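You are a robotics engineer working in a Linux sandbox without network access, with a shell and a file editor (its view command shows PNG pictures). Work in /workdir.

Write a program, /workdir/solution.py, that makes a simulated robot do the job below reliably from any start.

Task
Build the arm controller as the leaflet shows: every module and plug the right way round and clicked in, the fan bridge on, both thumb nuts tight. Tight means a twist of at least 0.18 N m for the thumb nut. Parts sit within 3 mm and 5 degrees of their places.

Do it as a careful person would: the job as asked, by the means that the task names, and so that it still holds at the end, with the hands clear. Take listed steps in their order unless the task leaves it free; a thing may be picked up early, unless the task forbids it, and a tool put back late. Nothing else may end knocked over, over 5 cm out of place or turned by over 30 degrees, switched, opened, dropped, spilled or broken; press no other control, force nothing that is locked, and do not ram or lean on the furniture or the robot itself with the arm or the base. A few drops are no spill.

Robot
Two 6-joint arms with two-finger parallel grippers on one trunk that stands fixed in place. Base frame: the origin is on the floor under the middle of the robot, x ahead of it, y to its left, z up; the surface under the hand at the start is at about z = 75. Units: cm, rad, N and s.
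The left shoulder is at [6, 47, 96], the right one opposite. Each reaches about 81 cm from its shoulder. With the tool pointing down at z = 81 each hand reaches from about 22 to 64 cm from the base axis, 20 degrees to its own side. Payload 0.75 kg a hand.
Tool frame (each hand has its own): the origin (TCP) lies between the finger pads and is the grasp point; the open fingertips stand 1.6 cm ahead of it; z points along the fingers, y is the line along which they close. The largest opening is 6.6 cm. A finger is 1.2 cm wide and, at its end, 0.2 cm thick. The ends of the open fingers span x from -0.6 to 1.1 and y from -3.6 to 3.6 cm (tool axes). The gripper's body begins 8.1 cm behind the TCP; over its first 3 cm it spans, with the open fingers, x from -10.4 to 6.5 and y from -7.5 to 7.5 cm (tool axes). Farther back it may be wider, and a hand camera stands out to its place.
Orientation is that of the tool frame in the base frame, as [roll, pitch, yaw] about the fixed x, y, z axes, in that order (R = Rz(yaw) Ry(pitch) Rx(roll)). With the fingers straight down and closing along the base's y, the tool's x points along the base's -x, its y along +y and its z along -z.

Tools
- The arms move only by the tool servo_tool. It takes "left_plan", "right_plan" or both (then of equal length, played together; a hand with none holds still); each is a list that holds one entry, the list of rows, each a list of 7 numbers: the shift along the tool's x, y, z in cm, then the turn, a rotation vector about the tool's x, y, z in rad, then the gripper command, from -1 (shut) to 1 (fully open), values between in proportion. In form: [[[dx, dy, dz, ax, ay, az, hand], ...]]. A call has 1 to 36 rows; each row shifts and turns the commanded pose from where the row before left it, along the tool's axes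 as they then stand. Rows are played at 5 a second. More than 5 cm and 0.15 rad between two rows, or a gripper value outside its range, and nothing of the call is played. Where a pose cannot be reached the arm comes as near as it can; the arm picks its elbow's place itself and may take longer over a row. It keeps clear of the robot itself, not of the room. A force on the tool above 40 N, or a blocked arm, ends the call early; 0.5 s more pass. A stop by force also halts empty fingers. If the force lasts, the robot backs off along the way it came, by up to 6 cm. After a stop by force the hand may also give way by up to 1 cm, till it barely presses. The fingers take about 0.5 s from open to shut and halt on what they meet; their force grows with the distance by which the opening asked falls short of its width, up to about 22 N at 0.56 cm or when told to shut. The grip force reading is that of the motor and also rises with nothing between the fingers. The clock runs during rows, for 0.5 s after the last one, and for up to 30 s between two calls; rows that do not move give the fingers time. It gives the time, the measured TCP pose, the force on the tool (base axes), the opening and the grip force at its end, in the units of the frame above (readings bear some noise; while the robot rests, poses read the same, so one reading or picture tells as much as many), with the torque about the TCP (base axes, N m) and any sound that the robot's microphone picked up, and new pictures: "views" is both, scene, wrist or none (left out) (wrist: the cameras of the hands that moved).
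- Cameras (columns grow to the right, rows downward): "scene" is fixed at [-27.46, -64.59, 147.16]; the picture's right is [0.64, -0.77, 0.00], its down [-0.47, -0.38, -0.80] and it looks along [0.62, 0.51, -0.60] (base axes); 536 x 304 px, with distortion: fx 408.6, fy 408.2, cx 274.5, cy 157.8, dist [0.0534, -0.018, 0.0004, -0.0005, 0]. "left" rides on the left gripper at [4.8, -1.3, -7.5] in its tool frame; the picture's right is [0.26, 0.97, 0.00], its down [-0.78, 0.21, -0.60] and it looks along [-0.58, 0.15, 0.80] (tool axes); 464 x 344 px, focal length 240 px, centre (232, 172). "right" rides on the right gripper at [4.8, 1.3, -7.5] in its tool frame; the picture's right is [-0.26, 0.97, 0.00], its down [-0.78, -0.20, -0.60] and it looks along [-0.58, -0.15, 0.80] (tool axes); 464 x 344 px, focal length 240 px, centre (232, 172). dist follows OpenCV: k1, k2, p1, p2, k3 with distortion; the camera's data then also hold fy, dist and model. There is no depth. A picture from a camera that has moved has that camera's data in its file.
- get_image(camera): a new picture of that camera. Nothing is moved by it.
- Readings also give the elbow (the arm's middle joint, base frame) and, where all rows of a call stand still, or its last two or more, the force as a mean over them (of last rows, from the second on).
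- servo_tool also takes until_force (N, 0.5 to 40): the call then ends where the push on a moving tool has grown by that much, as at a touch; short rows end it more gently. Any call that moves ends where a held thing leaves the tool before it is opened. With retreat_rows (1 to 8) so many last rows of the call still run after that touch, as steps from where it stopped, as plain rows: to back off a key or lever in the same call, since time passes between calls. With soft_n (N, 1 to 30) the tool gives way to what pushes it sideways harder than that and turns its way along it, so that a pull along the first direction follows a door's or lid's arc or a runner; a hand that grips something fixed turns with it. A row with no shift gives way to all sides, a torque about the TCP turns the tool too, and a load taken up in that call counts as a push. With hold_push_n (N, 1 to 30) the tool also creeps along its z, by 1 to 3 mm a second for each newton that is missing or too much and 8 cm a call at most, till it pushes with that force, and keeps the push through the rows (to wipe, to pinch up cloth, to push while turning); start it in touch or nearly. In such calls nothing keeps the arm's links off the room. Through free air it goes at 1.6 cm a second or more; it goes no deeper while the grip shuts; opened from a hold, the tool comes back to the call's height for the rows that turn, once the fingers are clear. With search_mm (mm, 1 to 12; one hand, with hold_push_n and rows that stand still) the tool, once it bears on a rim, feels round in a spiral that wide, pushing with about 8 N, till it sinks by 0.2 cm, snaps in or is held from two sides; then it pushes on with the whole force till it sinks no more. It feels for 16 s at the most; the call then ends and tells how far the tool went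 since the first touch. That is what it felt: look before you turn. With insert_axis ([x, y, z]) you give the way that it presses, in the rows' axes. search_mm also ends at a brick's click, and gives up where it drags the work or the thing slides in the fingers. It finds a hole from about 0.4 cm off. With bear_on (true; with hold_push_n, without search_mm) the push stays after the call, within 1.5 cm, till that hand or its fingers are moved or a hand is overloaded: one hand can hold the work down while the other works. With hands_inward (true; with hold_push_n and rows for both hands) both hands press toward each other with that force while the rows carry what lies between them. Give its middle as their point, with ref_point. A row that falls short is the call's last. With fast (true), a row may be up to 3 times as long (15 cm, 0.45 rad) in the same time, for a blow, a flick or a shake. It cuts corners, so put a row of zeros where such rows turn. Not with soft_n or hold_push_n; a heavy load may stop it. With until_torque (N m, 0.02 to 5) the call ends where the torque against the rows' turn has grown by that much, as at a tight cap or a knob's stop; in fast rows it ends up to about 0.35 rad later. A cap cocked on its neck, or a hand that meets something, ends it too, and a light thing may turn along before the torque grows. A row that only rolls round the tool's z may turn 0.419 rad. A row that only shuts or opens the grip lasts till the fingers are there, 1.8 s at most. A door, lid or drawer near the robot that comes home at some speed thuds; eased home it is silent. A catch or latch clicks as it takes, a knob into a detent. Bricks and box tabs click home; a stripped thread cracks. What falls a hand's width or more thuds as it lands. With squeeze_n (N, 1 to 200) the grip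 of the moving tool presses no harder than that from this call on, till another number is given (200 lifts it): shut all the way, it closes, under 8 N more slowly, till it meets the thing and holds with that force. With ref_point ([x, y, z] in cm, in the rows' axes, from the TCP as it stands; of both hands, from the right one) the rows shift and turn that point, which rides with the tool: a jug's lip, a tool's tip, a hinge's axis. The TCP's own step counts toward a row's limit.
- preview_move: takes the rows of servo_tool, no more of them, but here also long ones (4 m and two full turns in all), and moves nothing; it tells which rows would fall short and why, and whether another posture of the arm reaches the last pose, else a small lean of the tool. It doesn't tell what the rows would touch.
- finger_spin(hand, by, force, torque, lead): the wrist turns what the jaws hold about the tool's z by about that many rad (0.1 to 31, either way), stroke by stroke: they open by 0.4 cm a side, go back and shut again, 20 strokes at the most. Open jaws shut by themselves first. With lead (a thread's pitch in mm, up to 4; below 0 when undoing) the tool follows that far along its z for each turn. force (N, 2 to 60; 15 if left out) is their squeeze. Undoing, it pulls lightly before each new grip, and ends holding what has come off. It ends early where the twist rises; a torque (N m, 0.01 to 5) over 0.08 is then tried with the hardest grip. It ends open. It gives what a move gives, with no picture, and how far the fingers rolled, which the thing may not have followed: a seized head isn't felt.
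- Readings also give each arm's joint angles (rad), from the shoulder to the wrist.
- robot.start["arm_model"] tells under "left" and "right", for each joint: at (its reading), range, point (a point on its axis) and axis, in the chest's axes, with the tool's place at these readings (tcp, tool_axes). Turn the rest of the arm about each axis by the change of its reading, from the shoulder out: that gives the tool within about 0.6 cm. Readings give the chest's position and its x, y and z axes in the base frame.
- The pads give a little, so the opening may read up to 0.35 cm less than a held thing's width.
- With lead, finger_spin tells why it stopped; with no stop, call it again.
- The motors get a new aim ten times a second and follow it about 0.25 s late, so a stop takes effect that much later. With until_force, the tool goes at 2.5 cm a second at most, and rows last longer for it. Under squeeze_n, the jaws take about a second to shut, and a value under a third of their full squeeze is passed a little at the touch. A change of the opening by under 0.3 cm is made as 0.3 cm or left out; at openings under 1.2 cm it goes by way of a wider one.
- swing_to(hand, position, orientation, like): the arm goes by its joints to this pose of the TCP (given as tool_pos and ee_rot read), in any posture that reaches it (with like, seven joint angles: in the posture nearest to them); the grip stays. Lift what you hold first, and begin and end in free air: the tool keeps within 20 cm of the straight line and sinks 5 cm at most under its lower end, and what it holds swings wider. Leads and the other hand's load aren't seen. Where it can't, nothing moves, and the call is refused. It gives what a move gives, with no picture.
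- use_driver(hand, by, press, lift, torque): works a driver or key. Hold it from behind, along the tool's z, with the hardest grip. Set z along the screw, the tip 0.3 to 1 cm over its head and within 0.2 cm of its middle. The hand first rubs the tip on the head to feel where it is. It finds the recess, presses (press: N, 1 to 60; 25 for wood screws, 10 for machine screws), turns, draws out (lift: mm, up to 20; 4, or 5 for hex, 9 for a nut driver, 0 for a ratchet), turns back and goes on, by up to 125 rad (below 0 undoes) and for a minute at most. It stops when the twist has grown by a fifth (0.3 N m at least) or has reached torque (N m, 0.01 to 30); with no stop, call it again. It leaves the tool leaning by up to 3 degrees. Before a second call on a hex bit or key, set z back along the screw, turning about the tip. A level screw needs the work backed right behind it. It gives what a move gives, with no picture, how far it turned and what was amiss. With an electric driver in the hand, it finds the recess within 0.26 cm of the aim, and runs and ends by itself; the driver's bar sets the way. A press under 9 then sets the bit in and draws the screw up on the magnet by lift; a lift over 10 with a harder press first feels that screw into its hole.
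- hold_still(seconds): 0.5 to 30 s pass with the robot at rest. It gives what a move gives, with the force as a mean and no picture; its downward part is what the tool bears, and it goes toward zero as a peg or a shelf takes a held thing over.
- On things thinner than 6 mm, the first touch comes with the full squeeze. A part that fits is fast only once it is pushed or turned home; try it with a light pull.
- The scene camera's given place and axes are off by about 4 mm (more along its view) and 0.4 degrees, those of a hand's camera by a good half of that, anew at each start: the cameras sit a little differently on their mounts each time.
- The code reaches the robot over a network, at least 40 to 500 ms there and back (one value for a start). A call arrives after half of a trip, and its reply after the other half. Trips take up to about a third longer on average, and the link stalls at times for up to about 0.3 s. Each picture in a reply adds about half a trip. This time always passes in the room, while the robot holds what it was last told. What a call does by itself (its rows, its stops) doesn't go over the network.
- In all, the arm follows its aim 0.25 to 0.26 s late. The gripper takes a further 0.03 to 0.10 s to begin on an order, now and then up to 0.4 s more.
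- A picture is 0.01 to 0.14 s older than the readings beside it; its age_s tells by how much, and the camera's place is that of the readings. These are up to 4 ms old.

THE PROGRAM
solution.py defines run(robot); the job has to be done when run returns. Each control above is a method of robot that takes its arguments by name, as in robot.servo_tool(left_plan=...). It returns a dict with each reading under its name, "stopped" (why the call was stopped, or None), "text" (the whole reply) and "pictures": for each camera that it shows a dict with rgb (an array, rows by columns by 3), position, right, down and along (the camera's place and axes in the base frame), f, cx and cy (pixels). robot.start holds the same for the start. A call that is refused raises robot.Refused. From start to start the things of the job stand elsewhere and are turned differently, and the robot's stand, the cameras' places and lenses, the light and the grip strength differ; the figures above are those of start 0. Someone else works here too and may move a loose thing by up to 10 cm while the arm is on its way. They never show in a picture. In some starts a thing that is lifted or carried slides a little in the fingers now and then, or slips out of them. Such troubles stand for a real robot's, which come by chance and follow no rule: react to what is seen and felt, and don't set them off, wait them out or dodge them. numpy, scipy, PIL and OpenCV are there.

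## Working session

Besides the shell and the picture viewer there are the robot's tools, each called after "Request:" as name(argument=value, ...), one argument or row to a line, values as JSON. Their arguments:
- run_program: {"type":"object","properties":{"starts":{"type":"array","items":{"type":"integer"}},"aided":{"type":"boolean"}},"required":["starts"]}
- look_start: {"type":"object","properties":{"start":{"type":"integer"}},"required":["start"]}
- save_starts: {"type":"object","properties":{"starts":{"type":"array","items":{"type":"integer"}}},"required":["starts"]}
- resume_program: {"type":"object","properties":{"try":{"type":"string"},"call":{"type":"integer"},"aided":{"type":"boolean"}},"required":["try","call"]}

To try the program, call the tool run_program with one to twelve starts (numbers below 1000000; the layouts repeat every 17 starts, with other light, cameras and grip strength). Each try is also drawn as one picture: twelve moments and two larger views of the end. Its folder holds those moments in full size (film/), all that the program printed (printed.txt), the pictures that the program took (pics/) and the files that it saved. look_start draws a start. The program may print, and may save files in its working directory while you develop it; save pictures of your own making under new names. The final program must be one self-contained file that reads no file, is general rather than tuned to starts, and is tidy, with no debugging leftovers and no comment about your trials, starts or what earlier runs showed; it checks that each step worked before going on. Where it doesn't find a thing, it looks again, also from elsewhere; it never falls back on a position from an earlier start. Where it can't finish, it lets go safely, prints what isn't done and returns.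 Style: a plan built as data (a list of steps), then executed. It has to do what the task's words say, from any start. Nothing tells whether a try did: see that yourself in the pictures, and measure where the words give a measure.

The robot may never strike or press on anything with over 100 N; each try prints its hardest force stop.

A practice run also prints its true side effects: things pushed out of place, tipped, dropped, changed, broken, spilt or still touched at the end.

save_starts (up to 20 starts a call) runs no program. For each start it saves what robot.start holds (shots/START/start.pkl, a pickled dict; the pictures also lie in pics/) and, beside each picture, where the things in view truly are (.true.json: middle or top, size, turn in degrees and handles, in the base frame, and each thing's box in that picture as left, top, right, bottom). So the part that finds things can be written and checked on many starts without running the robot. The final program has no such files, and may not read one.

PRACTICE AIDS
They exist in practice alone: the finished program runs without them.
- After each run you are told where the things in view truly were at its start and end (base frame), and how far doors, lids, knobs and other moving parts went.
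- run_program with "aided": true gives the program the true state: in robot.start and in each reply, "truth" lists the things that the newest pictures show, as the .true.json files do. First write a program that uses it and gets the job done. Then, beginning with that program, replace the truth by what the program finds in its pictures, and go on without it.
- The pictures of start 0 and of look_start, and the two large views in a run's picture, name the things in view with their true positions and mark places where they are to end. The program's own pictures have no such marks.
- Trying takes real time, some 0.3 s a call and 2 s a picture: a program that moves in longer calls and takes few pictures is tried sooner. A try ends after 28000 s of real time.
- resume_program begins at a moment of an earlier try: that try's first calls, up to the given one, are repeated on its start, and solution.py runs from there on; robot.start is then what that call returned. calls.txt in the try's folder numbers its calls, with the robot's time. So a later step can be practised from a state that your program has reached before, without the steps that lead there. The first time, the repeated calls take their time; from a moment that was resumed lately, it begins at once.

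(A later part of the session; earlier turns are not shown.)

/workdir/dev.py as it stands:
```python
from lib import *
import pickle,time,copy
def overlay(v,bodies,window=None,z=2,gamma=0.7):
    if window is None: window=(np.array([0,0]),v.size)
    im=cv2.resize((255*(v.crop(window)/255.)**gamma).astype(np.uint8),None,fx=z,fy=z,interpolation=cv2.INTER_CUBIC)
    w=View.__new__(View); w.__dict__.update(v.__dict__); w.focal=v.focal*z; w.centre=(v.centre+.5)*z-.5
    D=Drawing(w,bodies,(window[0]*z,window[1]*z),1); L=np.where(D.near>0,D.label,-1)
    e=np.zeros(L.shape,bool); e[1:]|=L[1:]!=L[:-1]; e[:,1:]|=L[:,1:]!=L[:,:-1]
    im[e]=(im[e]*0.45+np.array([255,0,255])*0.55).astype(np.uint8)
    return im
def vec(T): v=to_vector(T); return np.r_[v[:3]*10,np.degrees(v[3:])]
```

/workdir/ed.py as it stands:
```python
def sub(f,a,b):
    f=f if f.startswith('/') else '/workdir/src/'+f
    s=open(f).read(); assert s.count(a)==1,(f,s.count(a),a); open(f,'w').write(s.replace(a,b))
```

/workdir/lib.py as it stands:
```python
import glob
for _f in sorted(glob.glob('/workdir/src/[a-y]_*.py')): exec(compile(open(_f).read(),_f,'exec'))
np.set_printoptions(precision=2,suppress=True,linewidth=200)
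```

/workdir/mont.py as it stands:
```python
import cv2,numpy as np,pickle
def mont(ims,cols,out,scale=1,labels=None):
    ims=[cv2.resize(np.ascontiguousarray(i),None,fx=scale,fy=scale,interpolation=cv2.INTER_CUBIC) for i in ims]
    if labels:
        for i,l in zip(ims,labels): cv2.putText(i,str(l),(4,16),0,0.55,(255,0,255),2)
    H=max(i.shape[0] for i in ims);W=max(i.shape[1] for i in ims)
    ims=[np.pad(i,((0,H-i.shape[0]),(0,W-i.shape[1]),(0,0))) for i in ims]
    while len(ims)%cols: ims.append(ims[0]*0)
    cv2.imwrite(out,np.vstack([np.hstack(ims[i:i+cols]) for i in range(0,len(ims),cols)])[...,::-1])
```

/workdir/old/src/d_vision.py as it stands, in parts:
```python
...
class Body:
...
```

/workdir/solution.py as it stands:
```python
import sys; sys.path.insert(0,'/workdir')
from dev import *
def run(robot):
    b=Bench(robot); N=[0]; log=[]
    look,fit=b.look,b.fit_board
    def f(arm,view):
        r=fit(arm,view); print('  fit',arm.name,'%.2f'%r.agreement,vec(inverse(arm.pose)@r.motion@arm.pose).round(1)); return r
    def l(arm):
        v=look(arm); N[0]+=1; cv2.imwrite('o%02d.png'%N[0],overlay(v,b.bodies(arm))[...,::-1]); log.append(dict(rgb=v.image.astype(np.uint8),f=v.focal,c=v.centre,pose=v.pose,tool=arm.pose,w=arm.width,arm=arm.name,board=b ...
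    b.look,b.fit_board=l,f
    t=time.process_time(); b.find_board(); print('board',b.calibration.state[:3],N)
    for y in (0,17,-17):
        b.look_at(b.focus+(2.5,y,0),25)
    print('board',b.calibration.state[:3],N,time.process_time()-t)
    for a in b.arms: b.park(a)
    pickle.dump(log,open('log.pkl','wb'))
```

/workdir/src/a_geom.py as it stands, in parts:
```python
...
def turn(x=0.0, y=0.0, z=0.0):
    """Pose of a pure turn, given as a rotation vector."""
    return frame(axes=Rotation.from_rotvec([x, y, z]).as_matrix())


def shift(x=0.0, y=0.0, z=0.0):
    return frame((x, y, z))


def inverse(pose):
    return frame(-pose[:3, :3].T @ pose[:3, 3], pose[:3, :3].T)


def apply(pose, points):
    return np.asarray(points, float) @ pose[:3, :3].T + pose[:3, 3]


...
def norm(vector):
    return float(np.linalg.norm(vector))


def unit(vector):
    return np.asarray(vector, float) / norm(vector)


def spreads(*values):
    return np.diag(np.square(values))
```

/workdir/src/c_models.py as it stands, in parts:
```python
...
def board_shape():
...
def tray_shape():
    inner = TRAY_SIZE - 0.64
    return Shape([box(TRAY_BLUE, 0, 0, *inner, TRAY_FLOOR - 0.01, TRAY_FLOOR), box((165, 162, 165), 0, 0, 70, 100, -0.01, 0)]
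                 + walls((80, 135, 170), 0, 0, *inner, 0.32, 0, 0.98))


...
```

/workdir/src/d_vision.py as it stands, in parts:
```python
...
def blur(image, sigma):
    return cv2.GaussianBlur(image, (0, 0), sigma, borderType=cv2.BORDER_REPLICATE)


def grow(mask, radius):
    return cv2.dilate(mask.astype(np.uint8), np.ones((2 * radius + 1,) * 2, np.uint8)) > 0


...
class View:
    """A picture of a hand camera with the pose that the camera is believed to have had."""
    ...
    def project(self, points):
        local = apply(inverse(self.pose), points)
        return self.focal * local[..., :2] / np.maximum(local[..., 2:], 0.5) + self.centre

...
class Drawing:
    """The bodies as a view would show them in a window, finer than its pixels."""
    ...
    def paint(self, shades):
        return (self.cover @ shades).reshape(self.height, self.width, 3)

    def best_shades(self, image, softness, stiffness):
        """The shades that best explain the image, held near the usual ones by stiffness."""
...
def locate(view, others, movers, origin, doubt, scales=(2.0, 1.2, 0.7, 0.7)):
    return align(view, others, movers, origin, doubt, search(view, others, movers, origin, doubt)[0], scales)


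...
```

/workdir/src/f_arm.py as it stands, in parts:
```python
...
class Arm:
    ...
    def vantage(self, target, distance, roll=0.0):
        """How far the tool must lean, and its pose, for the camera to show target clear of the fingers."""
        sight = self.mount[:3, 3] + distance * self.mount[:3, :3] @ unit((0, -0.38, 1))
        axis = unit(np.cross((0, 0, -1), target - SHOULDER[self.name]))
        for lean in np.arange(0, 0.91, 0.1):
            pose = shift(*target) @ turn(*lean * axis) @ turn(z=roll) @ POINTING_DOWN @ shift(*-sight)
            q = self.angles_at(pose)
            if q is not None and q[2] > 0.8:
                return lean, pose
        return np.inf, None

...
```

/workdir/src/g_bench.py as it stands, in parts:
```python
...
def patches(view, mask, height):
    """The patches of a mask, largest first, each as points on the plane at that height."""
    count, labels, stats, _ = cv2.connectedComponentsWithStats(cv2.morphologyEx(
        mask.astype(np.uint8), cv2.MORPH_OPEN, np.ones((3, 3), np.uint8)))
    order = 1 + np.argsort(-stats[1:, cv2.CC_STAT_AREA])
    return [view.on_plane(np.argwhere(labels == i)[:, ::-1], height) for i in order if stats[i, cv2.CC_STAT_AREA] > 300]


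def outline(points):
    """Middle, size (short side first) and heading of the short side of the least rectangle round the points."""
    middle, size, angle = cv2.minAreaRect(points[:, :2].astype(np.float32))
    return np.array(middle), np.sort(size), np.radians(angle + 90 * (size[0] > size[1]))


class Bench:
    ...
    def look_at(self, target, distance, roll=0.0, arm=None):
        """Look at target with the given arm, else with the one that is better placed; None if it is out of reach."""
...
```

View /workdir/v/a.png

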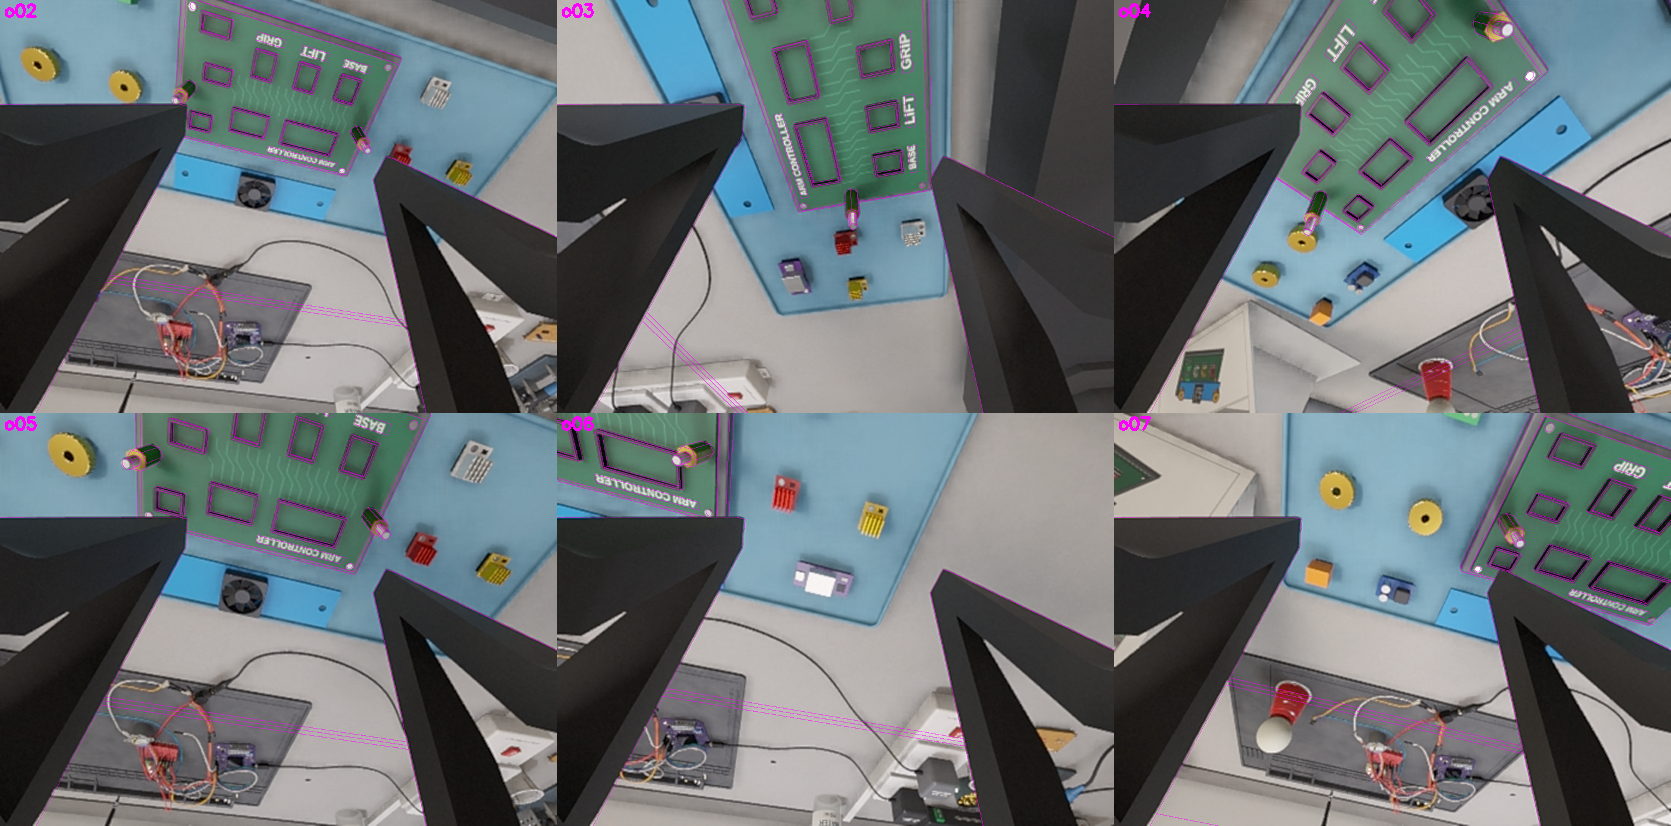

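```bash
cd /workdir; python3 - <<'E'
from ed import sub
sub('f_arm.py',"unit((0, -0.38, 1))","unit((0, -0.3, 1))")
sub('/workdir/solution.py',"b.look_at(b.focus+(2.5,y,0),25)","b.look_at(b.focus+(2.5,y,0),30)")
sub('/workdir/solution.py',"print('  fit',arm.name,'%.2f'%r.agreement,vec(inverse(arm.pose)@r.motion@arm.pose).round(1))","print(arm.name[0],'%.2f'%r.agreement,end=' ')")
E
python3 -c "import solution"
```

```text
(no output)
```

Request:
run_program(
  starts=[1,6,7,12,2,22],
)

```text
start 1: the program ran to its end; ended at 33 s after 18 calls; force stops 0; side effects: none; picture: runs/024_start1/film.png
truly, at the start (base frame, cm): fan bridge middle [53.2, 10.0, 76.2], turned -90.0 degrees; processor module middle [51.5, 28.0, 76.3], turned -90.0 degrees; regulator module middle [52.5, -4.0, 76.4], turned -90.0 degrees; relay middle [52.5, -11.0, 76.6], turned -90.0 degrees; driver module middle [45.0, 23.5, 76.5], turned -90.0 degrees; driver module middle [45.0, 30.5, 76.5], turned -90.0 degrees; driver module middle [38.5, 23.5, 76.5], turned -90.0 degrees; terminal plug middle [38.0, -3.5, 76.5], turned -90.0 degrees; terminal plug middle [38.0, -10.5, 76.5], turned -90.0 degrees; thumb nut middle [45.2, -3.5, 76.1], turned -90.0 degrees; thumb nut middle [45.2, -10.5, 76.1], turned -90.0 degrees; controller board middle [42.7, 10.0, 78.4], turned -90.0 degrees; antistatic work tray middle [45.5, 10.0, 75.5], turned -90.0 degrees; motor power cord middle [66.3, 29.2, 75.8]; barrel power plug middle [67.0, 9.7, 76.1], turned -124.0 degrees; barrel power jack middle [69.6, 7.9, 76.0], turned -124.0 degrees
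truly, at the end (base frame, cm): fan bridge middle [53.2, 10.0, 76.2], turned -90.0 degrees; processor module middle [51.5, 28.0, 76.3], turned -90.0 degrees; regulator module middle [52.5, -4.0, 76.4], turned -90.0 degrees; relay middle [52.5, -11.0, 76.6], turned -90.0 degrees; driver module middle [45.0, 23.5, 76.5], turned -90.0 degrees; driver module middle [45.0, 30.5, 76.5], turned -90.0 degrees; driver module middle [38.5, 23.5, 76.5], turned -90.0 degrees; terminal plug middle [38.0, -3.5, 76.5], turned -90.0 degrees; terminal plug middle [38.0, -10.5, 76.5], turned -90.0 degrees; thumb nut middle [45.2, -3.5, 76.1], turned -90.0 degrees; thumb nut middle [45.2, -10.5, 76.1], turned -90.0 degrees; controller leaflet middle [50.0, -41.8, 88.3], turned -93.0 degrees; controller board middle [42.7, 10.0, 78.4], turned -90.0 degrees; motor power cord middle [66.3, 29.2, 75.8]; antistatic work tray middle [45.5, 10.0, 75.5], turned -90.0 degrees; table tennis ball middle [71.5, -39.5, 77.4], turned -90.0 degrees
l 0.83 l 0.29 l 0.83 l 0.83 board [42.46 10.58  0.03] [1]
l 0.80 l 0.77 l 0.75 l 0.80 l 0.88 l 0.74 board [43.16 10.66  0.01] [7] 3.661218086

start 6: the program ran to its end; ended at 37 s after 18 calls; force stops 0; side effects: none; picture: runs/024_start6/film.png
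truly, at the start (base frame, cm): fan bridge middle [43.2, 20.0, 76.2], turned -90.0 degrees; processor module middle [41.5, 38.0, 76.3], turned -90.0 degrees; regulator module middle [42.5, 6.0, 76.4], turned -90.0 degrees; relay middle [42.5, -1.0, 76.6], turned -90.0 degrees; driver module middle [35.0, 33.5, 76.5], turned -90.0 degrees; driver module middle [35.0, 40.5, 76.5], turned -90.0 degrees; driver module middle [28.5, 33.5, 76.5], turned -90.0 degrees; terminal plug middle [28.0, 6.5, 76.5], turned -90.0 degrees; terminal plug middle [28.0, -0.5, 76.5], turned -90.0 degrees; thumb nut middle [35.2, 6.5, 76.1], turned -90.0 degrees; thumb nut middle [35.2, -0.5, 76.1], turned -90.0 degrees; controller board middle [32.7, 20.0, 78.4], turned -90.0 degrees; antistatic work tray middle [35.5, 20.0, 75.5], turned -90.0 degrees; controller leaflet middle [39.5, -29.5, 88.3], turned -101.0 degrees; motor power cord middle [56.3, 39.2, 75.8]; table tennis ball middle [63.7, -3.0, 81.6], turned -90.0 degrees
truly, at the end (base frame, cm): fan bridge middle [43.2, 20.0, 76.2], turned -90.0 degrees; processor module middle [41.5, 38.0, 76.3], turned -90.0 degrees; regulator module middle [42.5, 6.0, 76.4], turned -90.0 degrees; relay middle [42.5, -1.0, 76.6], turned -90.0 degrees; driver module middle [35.0, 33.5, 76.5], turned -90.0 degrees; driver module middle [28.5, 33.5, 76.5], turned -90.0 degrees; terminal plug middle [28.0, 6.5, 76.5], turned -90.0 degrees; terminal plug middle [28.0, -0.5, 76.5], turned -90.0 degrees; thumb nut middle [35.2, 6.5, 76.1], turned -90.0 degrees; thumb nut middle [35.2, -0.5, 76.1], turned -90.0 degrees; controller leaflet middle [39.5, -29.5, 88.3], turned -101.0 degrees; table tennis ball middle [59.8, -38.0, 77.4], turned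 -90.0 degrees; motor power cord middle [56.3, 39.2, 75.8]; table tennis ball middle [61.5, -29.5, 77.4], turned -90.0 degrees; controller board middle [32.7, 20.0, 78.4], turned -90.0 degrees; antistatic work tray middle [35.5, 20.0, 75.5], turned -90.0 degrees
truly, parts that move: bench power switch turns from -10 (shut) to 10 (open) degrees: 10 at the start, 10 to 10 on the way, 10 at the end
l 0.77 l 0.44 l 0.77 l 0.77 board [33.04 20.59  0.06] [1]
l 0.76 l 0.71 l 0.73 l 0.75 l 0.86 l 0.73 board [33.36 20.17  0.01] [7] 3.96434647

start 7: the program ran to its end; ended at 34 s after 18 calls; force stops 0; side effects: none; picture: runs/024_start7/film.png
truly, at the start (base frame, cm): fan bridge middle [43.2, 15.0, 76.2], turned -90.0 degrees; processor module middle [41.5, 33.0, 76.3], turned -90.0 degrees; regulator module middle [42.5, 1.0, 76.4], turned -90.0 degrees; relay middle [42.5, -6.0, 76.6], turned -90.0 degrees; driver module middle [35.0, 28.5, 76.5], turned -90.0 degrees; driver module middle [35.0, 35.5, 76.5], turned -90.0 degrees; driver module middle [28.5, 28.5, 76.5], turned -90.0 degrees; terminal plug middle [28.0, 1.5, 76.5], turned -90.0 degrees; terminal plug middle [28.0, -5.5, 76.5], turned -90.0 degrees; thumb nut middle [35.2, 1.5, 76.1], turned -90.0 degrees; thumb nut middle [35.2, -5.5, 76.1], turned -90.0 degrees; controller board middle [32.7, 15.0, 78.4], turned -90.0 degrees; antistatic work tray middle [35.5, 15.0, 75.5], turned -90.0 degrees; controller leaflet middle [43.4, -34.2, 88.3], turned -102.0 degrees; table tennis ball middle [63.7, -8.0, 81.6], turned -90.0 degrees; small plastic cup middle [63.7, -8.0, 77.4], turned -90.0 degrees
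truly, at the end (base frame, cm): fan bridge middle [43.2, 15.0, 76.2], turned -90.0 degrees; processor module middle [41.5, 33.0, 76.3], turned -90.0 degrees; regulator module middle [42.5, 1.0, 76.4], turned -90.0 degrees; relay middle [42.5, -6.0, 76.6], turned -90.0 degrees; driver module middle [35.0, 28.5, 76.5], turned -90.0 degrees; driver module middle [35.0, 35.5, 76.5], turned -90.0 degrees; driver module middle [28.5, 28.5, 76.5], turned -90.0 degrees; terminal plug middle [28.0, 1.5, 76.5], turned -90.0 degrees; terminal plug middle [28.0, -5.5, 76.5], turned -90.0 degrees; thumb nut middle [35.2, 1.5, 76.1], turned -90.0 degrees; thumb nut middle [35.2, -5.5, 76.1], turned -90.0 degrees; controller leaflet middle [43.4, -34.2, 88.3], turned -102.0 degrees; motor power cord middle [56.3, 34.2, 75.8]; ball tray middle [61.0, -39.0, 76.4], turned -90.0 degrees; controller board middle [32.7, 15.0, 78.4], turned -90.0 degrees; antistatic work tray middle [35.5, 15.0, 75.5], turned -90.0 degrees
l 0.73 l 0.37 l 0.73 l 0.73 board [32.82 16.24  0.06] [1]
l 0.80 l 0.74 l 0.75 l 0.78 l 0.87 l 0.75 board [34.28 16.35  0.04] [7] 3.77962871

start 12: the program ran to its end; ended at 56 s after 27 calls; force stops 0; side effects: none; picture: runs/024_start12/film.png
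truly, at the start (base frame, cm): fan bridge middle [53.2, 5.0, 76.2], turned -90.0 degrees; processor module middle [51.5, 23.0, 76.3], turned -90.0 degrees; regulator module middle [52.5, -9.0, 76.4], turned -90.0 degrees; relay middle [52.5, -16.0, 76.6], turned -90.0 degrees; driver module middle [45.0, 18.5, 76.5], turned -90.0 degrees; driver module middle [45.0, 25.5, 76.5], turned -90.0 degrees; driver module middle [38.5, 18.5, 76.5], turned -90.0 degrees; terminal plug middle [38.0, -8.5, 76.5], turned -90.0 degrees; terminal plug middle [38.0, -15.5, 76.5], turned -90.0 degrees; thumb nut middle [45.2, -8.5, 76.1], turned -90.0 degrees; thumb nut middle [45.2, -15.5, 76.1], turned -90.0 degrees; controller board middle [42.7, 5.0, 78.4], turned -90.0 degrees; antistatic work tray middle [45.5, 5.0, 75.5], turned -90.0 degrees; motor power cord middle [66.3, 24.2, 75.8]; barrel power plug middle [67.0, 4.7, 76.1], turned -124.0 degrees; barrel power jack middle [69.6, 2.9, 76.0], turned -124.0 degrees
truly, at the end (base frame, cm): fan bridge middle [53.2, 5.0, 76.2], turned -90.0 degrees; processor module middle [51.5, 23.0, 76.3], turned -90.0 degrees; regulator module middle [52.5, -9.0, 76.4], turned -90.0 degrees; relay middle [52.5, -16.0, 76.6], turned -90.0 degrees; driver module middle [45.0, 18.5, 76.5], turned -90.0 degrees; driver module middle [45.0, 25.5, 76.5], turned -90.0 degrees; driver module middle [38.5, 18.5, 76.5], turned -90.0 degrees; terminal plug middle [38.0, -8.5, 76.5], turned -90.0 degrees; terminal plug middle [38.0, -15.5, 76.5], turned -90.0 degrees; thumb nut middle [45.2, -8.5, 76.1], turned -90.0 degrees; thumb nut middle [45.2, -15.5, 76.1], turned -90.0 degrees; controller leaflet middle [53.5, -44.2, 88.3], turned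 -102.0 degrees; motor power cord middle [66.3, 24.2, 75.8]; controller board middle [42.7, 5.0, 78.4], turned -90.0 degrees; motor power adapter middle [74.7, 44.4, 79.9], turned -90.0 degrees; table tennis ball middle [73.7, -18.0, 81.6], turned -90.0 degrees
truly, parts that move: bench power switch turns from -10 (shut) to 10 (open) degrees: 10 at the start, 10 to 10 on the way, 10 at the end
l 0.82 l 0.48 l 0.82 l 0.82 board [42.45  5.35  0.01] [1]
l 0.79 l 0.77 l 0.74 l 0.80 l 0.87 r 0.81 r 0.73 r 0.75 r 0.80 board [42.68  5.14  0.  ] [10] 5.271115529

start 2: the program ran to its end; ended at 33 s after 18 calls; force stops 0; side effects: none; picture: runs/024_start2/film.png
truly, at the start (base frame, cm): fan bridge middle [48.2, 5.0, 76.2], turned -90.0 degrees; processor module middle [46.5, 23.0, 76.3], turned -90.0 degrees; regulator module middle [47.5, -9.0, 76.4], turned -90.0 degrees; relay middle [47.5, -16.0, 76.6], turned -90.0 degrees; driver module middle [40.0, 18.5, 76.5], turned -90.0 degrees; driver module middle [40.0, 25.5, 76.5], turned -90.0 degrees; driver module middle [33.5, 18.5, 76.5], turned -90.0 degrees; terminal plug middle [33.0, -8.5, 76.5], turned -90.0 degrees; terminal plug middle [33.0, -15.5, 76.5], turned -90.0 degrees; thumb nut middle [40.2, -8.5, 76.1], turned -90.0 degrees; thumb nut middle [40.2, -15.5, 76.1], turned -90.0 degrees; controller board middle [37.7, 5.0, 78.4], turned -90.0 degrees; antistatic work tray middle [40.5, 5.0, 75.5], turned -90.0 degrees; controller leaflet middle [42.1, -44.3, 88.3], turned -101.0 degrees; table tennis ball middle [68.7, -18.0, 81.6], turned -90.0 degrees; barrel power plug middle [62.0, 4.7, 76.1], turned -124.0 degrees
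truly, at the end (base frame, cm): fan bridge middle [48.2, 5.0, 76.2], turned -90.0 degrees; processor module middle [46.5, 23.0, 76.3], turned -90.0 degrees; regulator module middle [47.5, -9.0, 76.4], turned -90.0 degrees; relay middle [47.5, -16.0, 76.6], turned -90.0 degrees; driver module middle [40.0, 18.5, 76.5], turned -90.0 degrees; driver module middle [40.0, 25.5, 76.5], turned -90.0 degrees; driver module middle [33.5, 18.5, 76.5], turned -90.0 degrees; terminal plug middle [33.0, -8.5, 76.5], turned -90.0 degrees; terminal plug middle [33.0, -15.5, 76.5], turned -90.0 degrees; thumb nut middle [40.2, -8.5, 76.1], turned -90.0 degrees; thumb nut middle [40.2, -15.5, 76.1], turned -90.0 degrees; controller leaflet middle [42.1, -44.3, 88.3], turned -101.0 degrees; bench power switch middle [62.5, 45.0, 78.1], turned to 10.0 degrees (shut -10.0, open 10.0); motor power cord middle [61.3, 24.2, 75.8]; table tennis ball middle [68.7, -18.0, 81.6], turned -90.0 degrees; motor power adapter middle [69.7, 44.4, 79.9], turned -90.0 degrees
truly, parts that move: bench power switch turns from -10 (shut) to 10 (open) degrees: 10 at the start, 10 to 10 on the way, 10 at the end
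l 0.83 l 0.46 l 0.83 l 0.83 board [37.41  5.79  0.07] [1]
l 0.80 l 0.77 l 0.75 l 0.80 l 0.87 l 0.72 board [38.19  5.09  0.01] [7] 3.5771263340000004

start 22: the program ran to its end; ended at 31 s after 18 calls; force stops 0; side effects: none; picture: runs/024_start22/film.png
truly, at the start (base frame, cm): fan bridge middle [38.2, 10.0, 76.2], turned -90.0 degrees; processor module middle [36.5, 28.0, 76.3], turned -90.0 degrees; regulator module middle [37.5, -4.0, 76.4], turned -90.0 degrees; relay middle [37.5, -11.0, 76.6], turned -90.0 degrees; driver module middle [30.0, 23.5, 76.5], turned -90.0 degrees; driver module middle [30.0, 30.5, 76.5], turned -90.0 degrees; driver module middle [23.5, 23.5, 76.5], turned -90.0 degrees; terminal plug middle [23.0, -3.5, 76.5], turned -90.0 degrees; terminal plug middle [23.0, -10.5, 76.5], turned -90.0 degrees; thumb nut middle [30.2, -3.5, 76.1], turned -90.0 degrees; thumb nut middle [30.2, -10.5, 76.1], turned -90.0 degrees; controller board middle [27.7, 10.0, 78.4], turned -90.0 degrees; antistatic work tray middle [30.5, 10.0, 75.5], turned -90.0 degrees; table tennis ball middle [58.7, -13.0, 81.6], turned -90.0 degrees; small plastic cup middle [58.7, -13.0, 77.4], turned -90.0 degrees; taped wire joint middle [54.1, 4.6, 75.5], turned -104.0 degrees
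truly, at the end (base frame, cm): fan bridge middle [38.2, 10.0, 76.2], turned -90.0 degrees; processor module middle [36.5, 28.0, 76.3], turned -90.0 degrees; regulator module middle [37.5, -4.0, 76.4], turned -90.0 degrees; relay middle [37.5, -11.0, 76.6], turned -90.0 degrees; driver module middle [30.0, 23.5, 76.5], turned -90.0 degrees; driver module middle [30.0, 30.5, 76.5], turned -90.0 degrees; driver module middle [23.5, 23.5, 76.5], turned -90.0 degrees; terminal plug middle [23.0, -3.5, 76.5], turned -90.0 degrees; terminal plug middle [23.0, -10.5, 76.5], turned -90.0 degrees; thumb nut middle [30.2, -3.5, 76.1], turned -90.0 degrees; thumb nut middle [30.2, -10.5, 76.1], turned -90.0 degrees; controller leaflet middle [37.6, -39.3, 88.3], turned -98.0 degrees; motor power cord middle [51.3, 29.2, 75.8]; table tennis ball middle [56.5, -39.5, 77.4], turned -90.0 degrees; bench power switch middle [52.5, 50.0, 78.1], turned to 10.0 degrees (shut -10.0, open 10.0); motor power adapter middle [59.7, 49.4, 79.9], turned -90.0 degrees
truly, parts that move: bench power switch turns from -10 (shut) to 10 (open) degrees: 10 at the start, 10 to 10 on the way, 10 at the end
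l 0.79 l 0.48 l 0.79 l 0.79 board [28.1 10.   0. ] [1]
l 0.79 l 0.74 l 0.72 l 0.78 l 0.86 l 0.76 board [27.98  9.41 -0.01] [7] 3.885030776
```

```bash
cd /workdir; cat >> dev.py <<'E'
def load(run):
    out=[]
    for d in pickle.load(open(f'/workdir/runs/{run}/log.pkl','rb')):
        v=View(dict(rgb=d['rgb'],f=d['f'],cx=d['c'][0]+.5,cy=d['c'][1]+.5),d['pose']); v.d=d; out.append(v)
    return out
E
python3 - <<'E'
from dev import *
from mont import mont
ims=[]
for run in ('024_start22','023_start5'):
  V=load(run)
  for v in [V[0],V[2],V[3]]:
    T=v.d['board']@shift(-27.7,-10,-75.4)
    im=cv2.resize((255*(v.image/255)**.5).astype(np.uint8),None,fx=1.2,fy=1.2)
    for x,z,c in ((15,83,(255,0,0)),(17,83,(0,255,0)),(19,83,(0,0,255)),(19,75,(255,255,0))):
        for y in np.arange(-30,50,1.):
            p=v.project(apply(T,(x,y,z)))*1.2
            if abs(p).max()<2000: cv2.circle(im,tuple(p.astype(int)),1,c,-1)
    ims.append(im)
mont(ims,3,'v/a.png')
E
```

```text
(no output)
```

View /workdir/v/a.png

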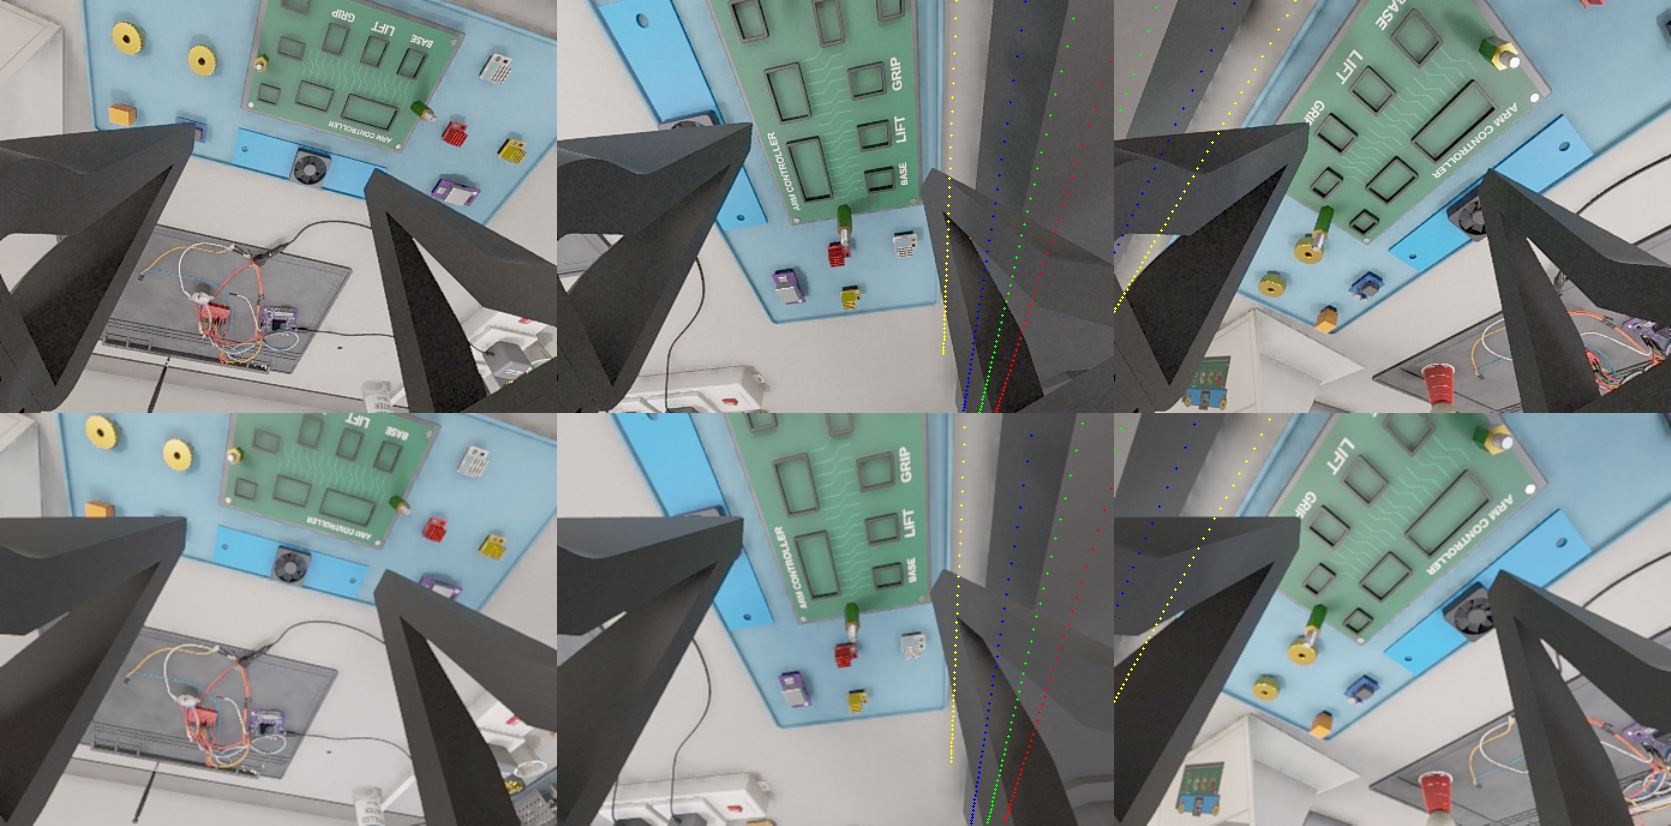

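```bash
cd /workdir; cat > t5.py <<'E'
from dev import *
from mont import mont
import sys
def bodies_of(v,tray):
    d=v.d; return [Body(TR,tray),Body(BD,d['board'])]+[Body(FINGERS[s],d['tool']@shift(y=s*d['w']/2)) for s in (-1,1)]
TR,BD=tray_shape(),board_shape()
def odd_spots(view,bodies):
    drawing=Drawing(view,bodies,(np.zeros(2,int),view.size),1)
    model=blur(drawing.paint(drawing.best_shades(view.image,SOFTNESS,50.)),SOFTNESS)
    clear=~grow(~drawing.known,3)
    gap=(np.sqrt(view.image+8)-np.sqrt(np.maximum(model,0)+8))*clear[...,None]
    gap-=0.6*gap.mean(2,keepdims=True)
    oddness=blur(np.linalg.norm(blur(gap,1.0),axis=2),4.0)*clear
    peaks=(oddness>=cv2.dilate(oddness,np.ones((15,15),np.uint8)))&(oddness>0.5)
    return np.argwhere(peaks)[:,::-1],oddness
ims=[]
for run in sys.argv[1:]:
    V=load(run); B=V[-1].d['board']; pts=[]
    for v in V[1:]:
        r,g,b=blur(v.image,1.5).transpose(2,0,1)
        for p in patches(v,(b>1.35*r)&(g>1.2*r)&(b>1.08*g)&(b>60),FLOOR):
            p=apply(inverse(v.d['board']),p)
            if np.linalg.norm(p[:,:2],axis=1).min()<16 and np.linalg.norm(p[:,:2],axis=1).max()<45: pts.append(p)
    m,size,yaw=outline(np.vstack(pts)); print(run,m,size,np.degrees(yaw))
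    local=shift(*m,-TRAY_FLOOR)@turn(z=yaw); doubt=spreads(1,1,1e-3,1e-4,1e-4,.03)
    for v in V[1:]:
        bs=bodies_of(v,v.d['board']@local); o=bs[0].pose
        f=locate(v,bs[1:],bs[:1],o,doubt,(3,2,1.2)); local=inverse(v.d['board'])@f.motion@o; doubt=f.doubt+spreads(.1,.1,0,0,0,.003)
        print('   ',vec(local).round(1),'%.2f'%f.agreement,end='')
    print()
    for v in V[-3:]:
        bs=bodies_of(v,v.d['board']@local); P,odd=odd_spots(v,bs)
        im=overlay(v,bs,z=1)
        for p in P: cv2.circle(im,tuple(map(int,p)),int(odd[p[1],p[0]]*4),(255,0,0),1)
        ims.append(im)
mont(ims,3,'v/a.png',1.1)
E
export OMP_NUM_THREADS=1; python3 t5.py 024_start{1,7,12}
```

```text
024_start1 [ 2.96 -0.05] [21.51 51.38] 0.2491491287946701
    [26.2  0.6 -4.   0.  -0.   0.2] 0.47    [28.4  0.5 -4.   0.  -0.  -0. ] 0.68    [28.5 -1.  -4.  -0.  -0.  -0. ] 0.61    [28.1 -0.2 -4.   0.  -0.  -0.1] 0.45    [27.7 -0.  -4.   0.  -0.  -0.2] 0.53    [27.2  0.8 -4.   0.  -0.  -0.3] 0.46
024_start7 [ 2.97 -0.03] [21.41 51.38] 179.86425018310547
    [ 24.2   0.5  -4.   -0.    0.  179.9] 0.57    [ 24.5  -0.   -4.   -0.   -0.  179.3] 0.49    [ 24.7  -1.4  -4.   -0.   -0.  179.4] 0.42    [ 23.6  -1.   -4.   -0.   -0.  179.7] 0.55    [ 24.   -1.3  -4.   -0.   -0.  179.7] 0.60    [ 24.6  -1.2  -4.   -0.   -0.  179.8] 0.47
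024_start12 [ 3.22 -0.03] [22.31 52.24] 179.8346176147461
    [ 27.7   0.1  -4.   -0.   -0.  179.7] 0.41    [ 28.6   0.9  -4.   -0.   -0.  179.5] 0.71    [ 28.6   0.1  -4.   -0.    0.  179.8] 0.56    [ 27.9  -0.   -4.   -0.    0.  179.9] 0.45    [ 27.8   0.2  -4.   -0.    0.  179.9] 0.54    [ 24.9  -0.3  -4.   -0.    0.  179.8] 0.58    [ 26.2  -0.1  -4.   -0.    0.  179.7] 0.48    [ 28.6  -0.2  -4.   -0.    0.  179.8] 0.53    [ 28.9   0.3  -4.   -0.    0.  179.9] 0.46
```

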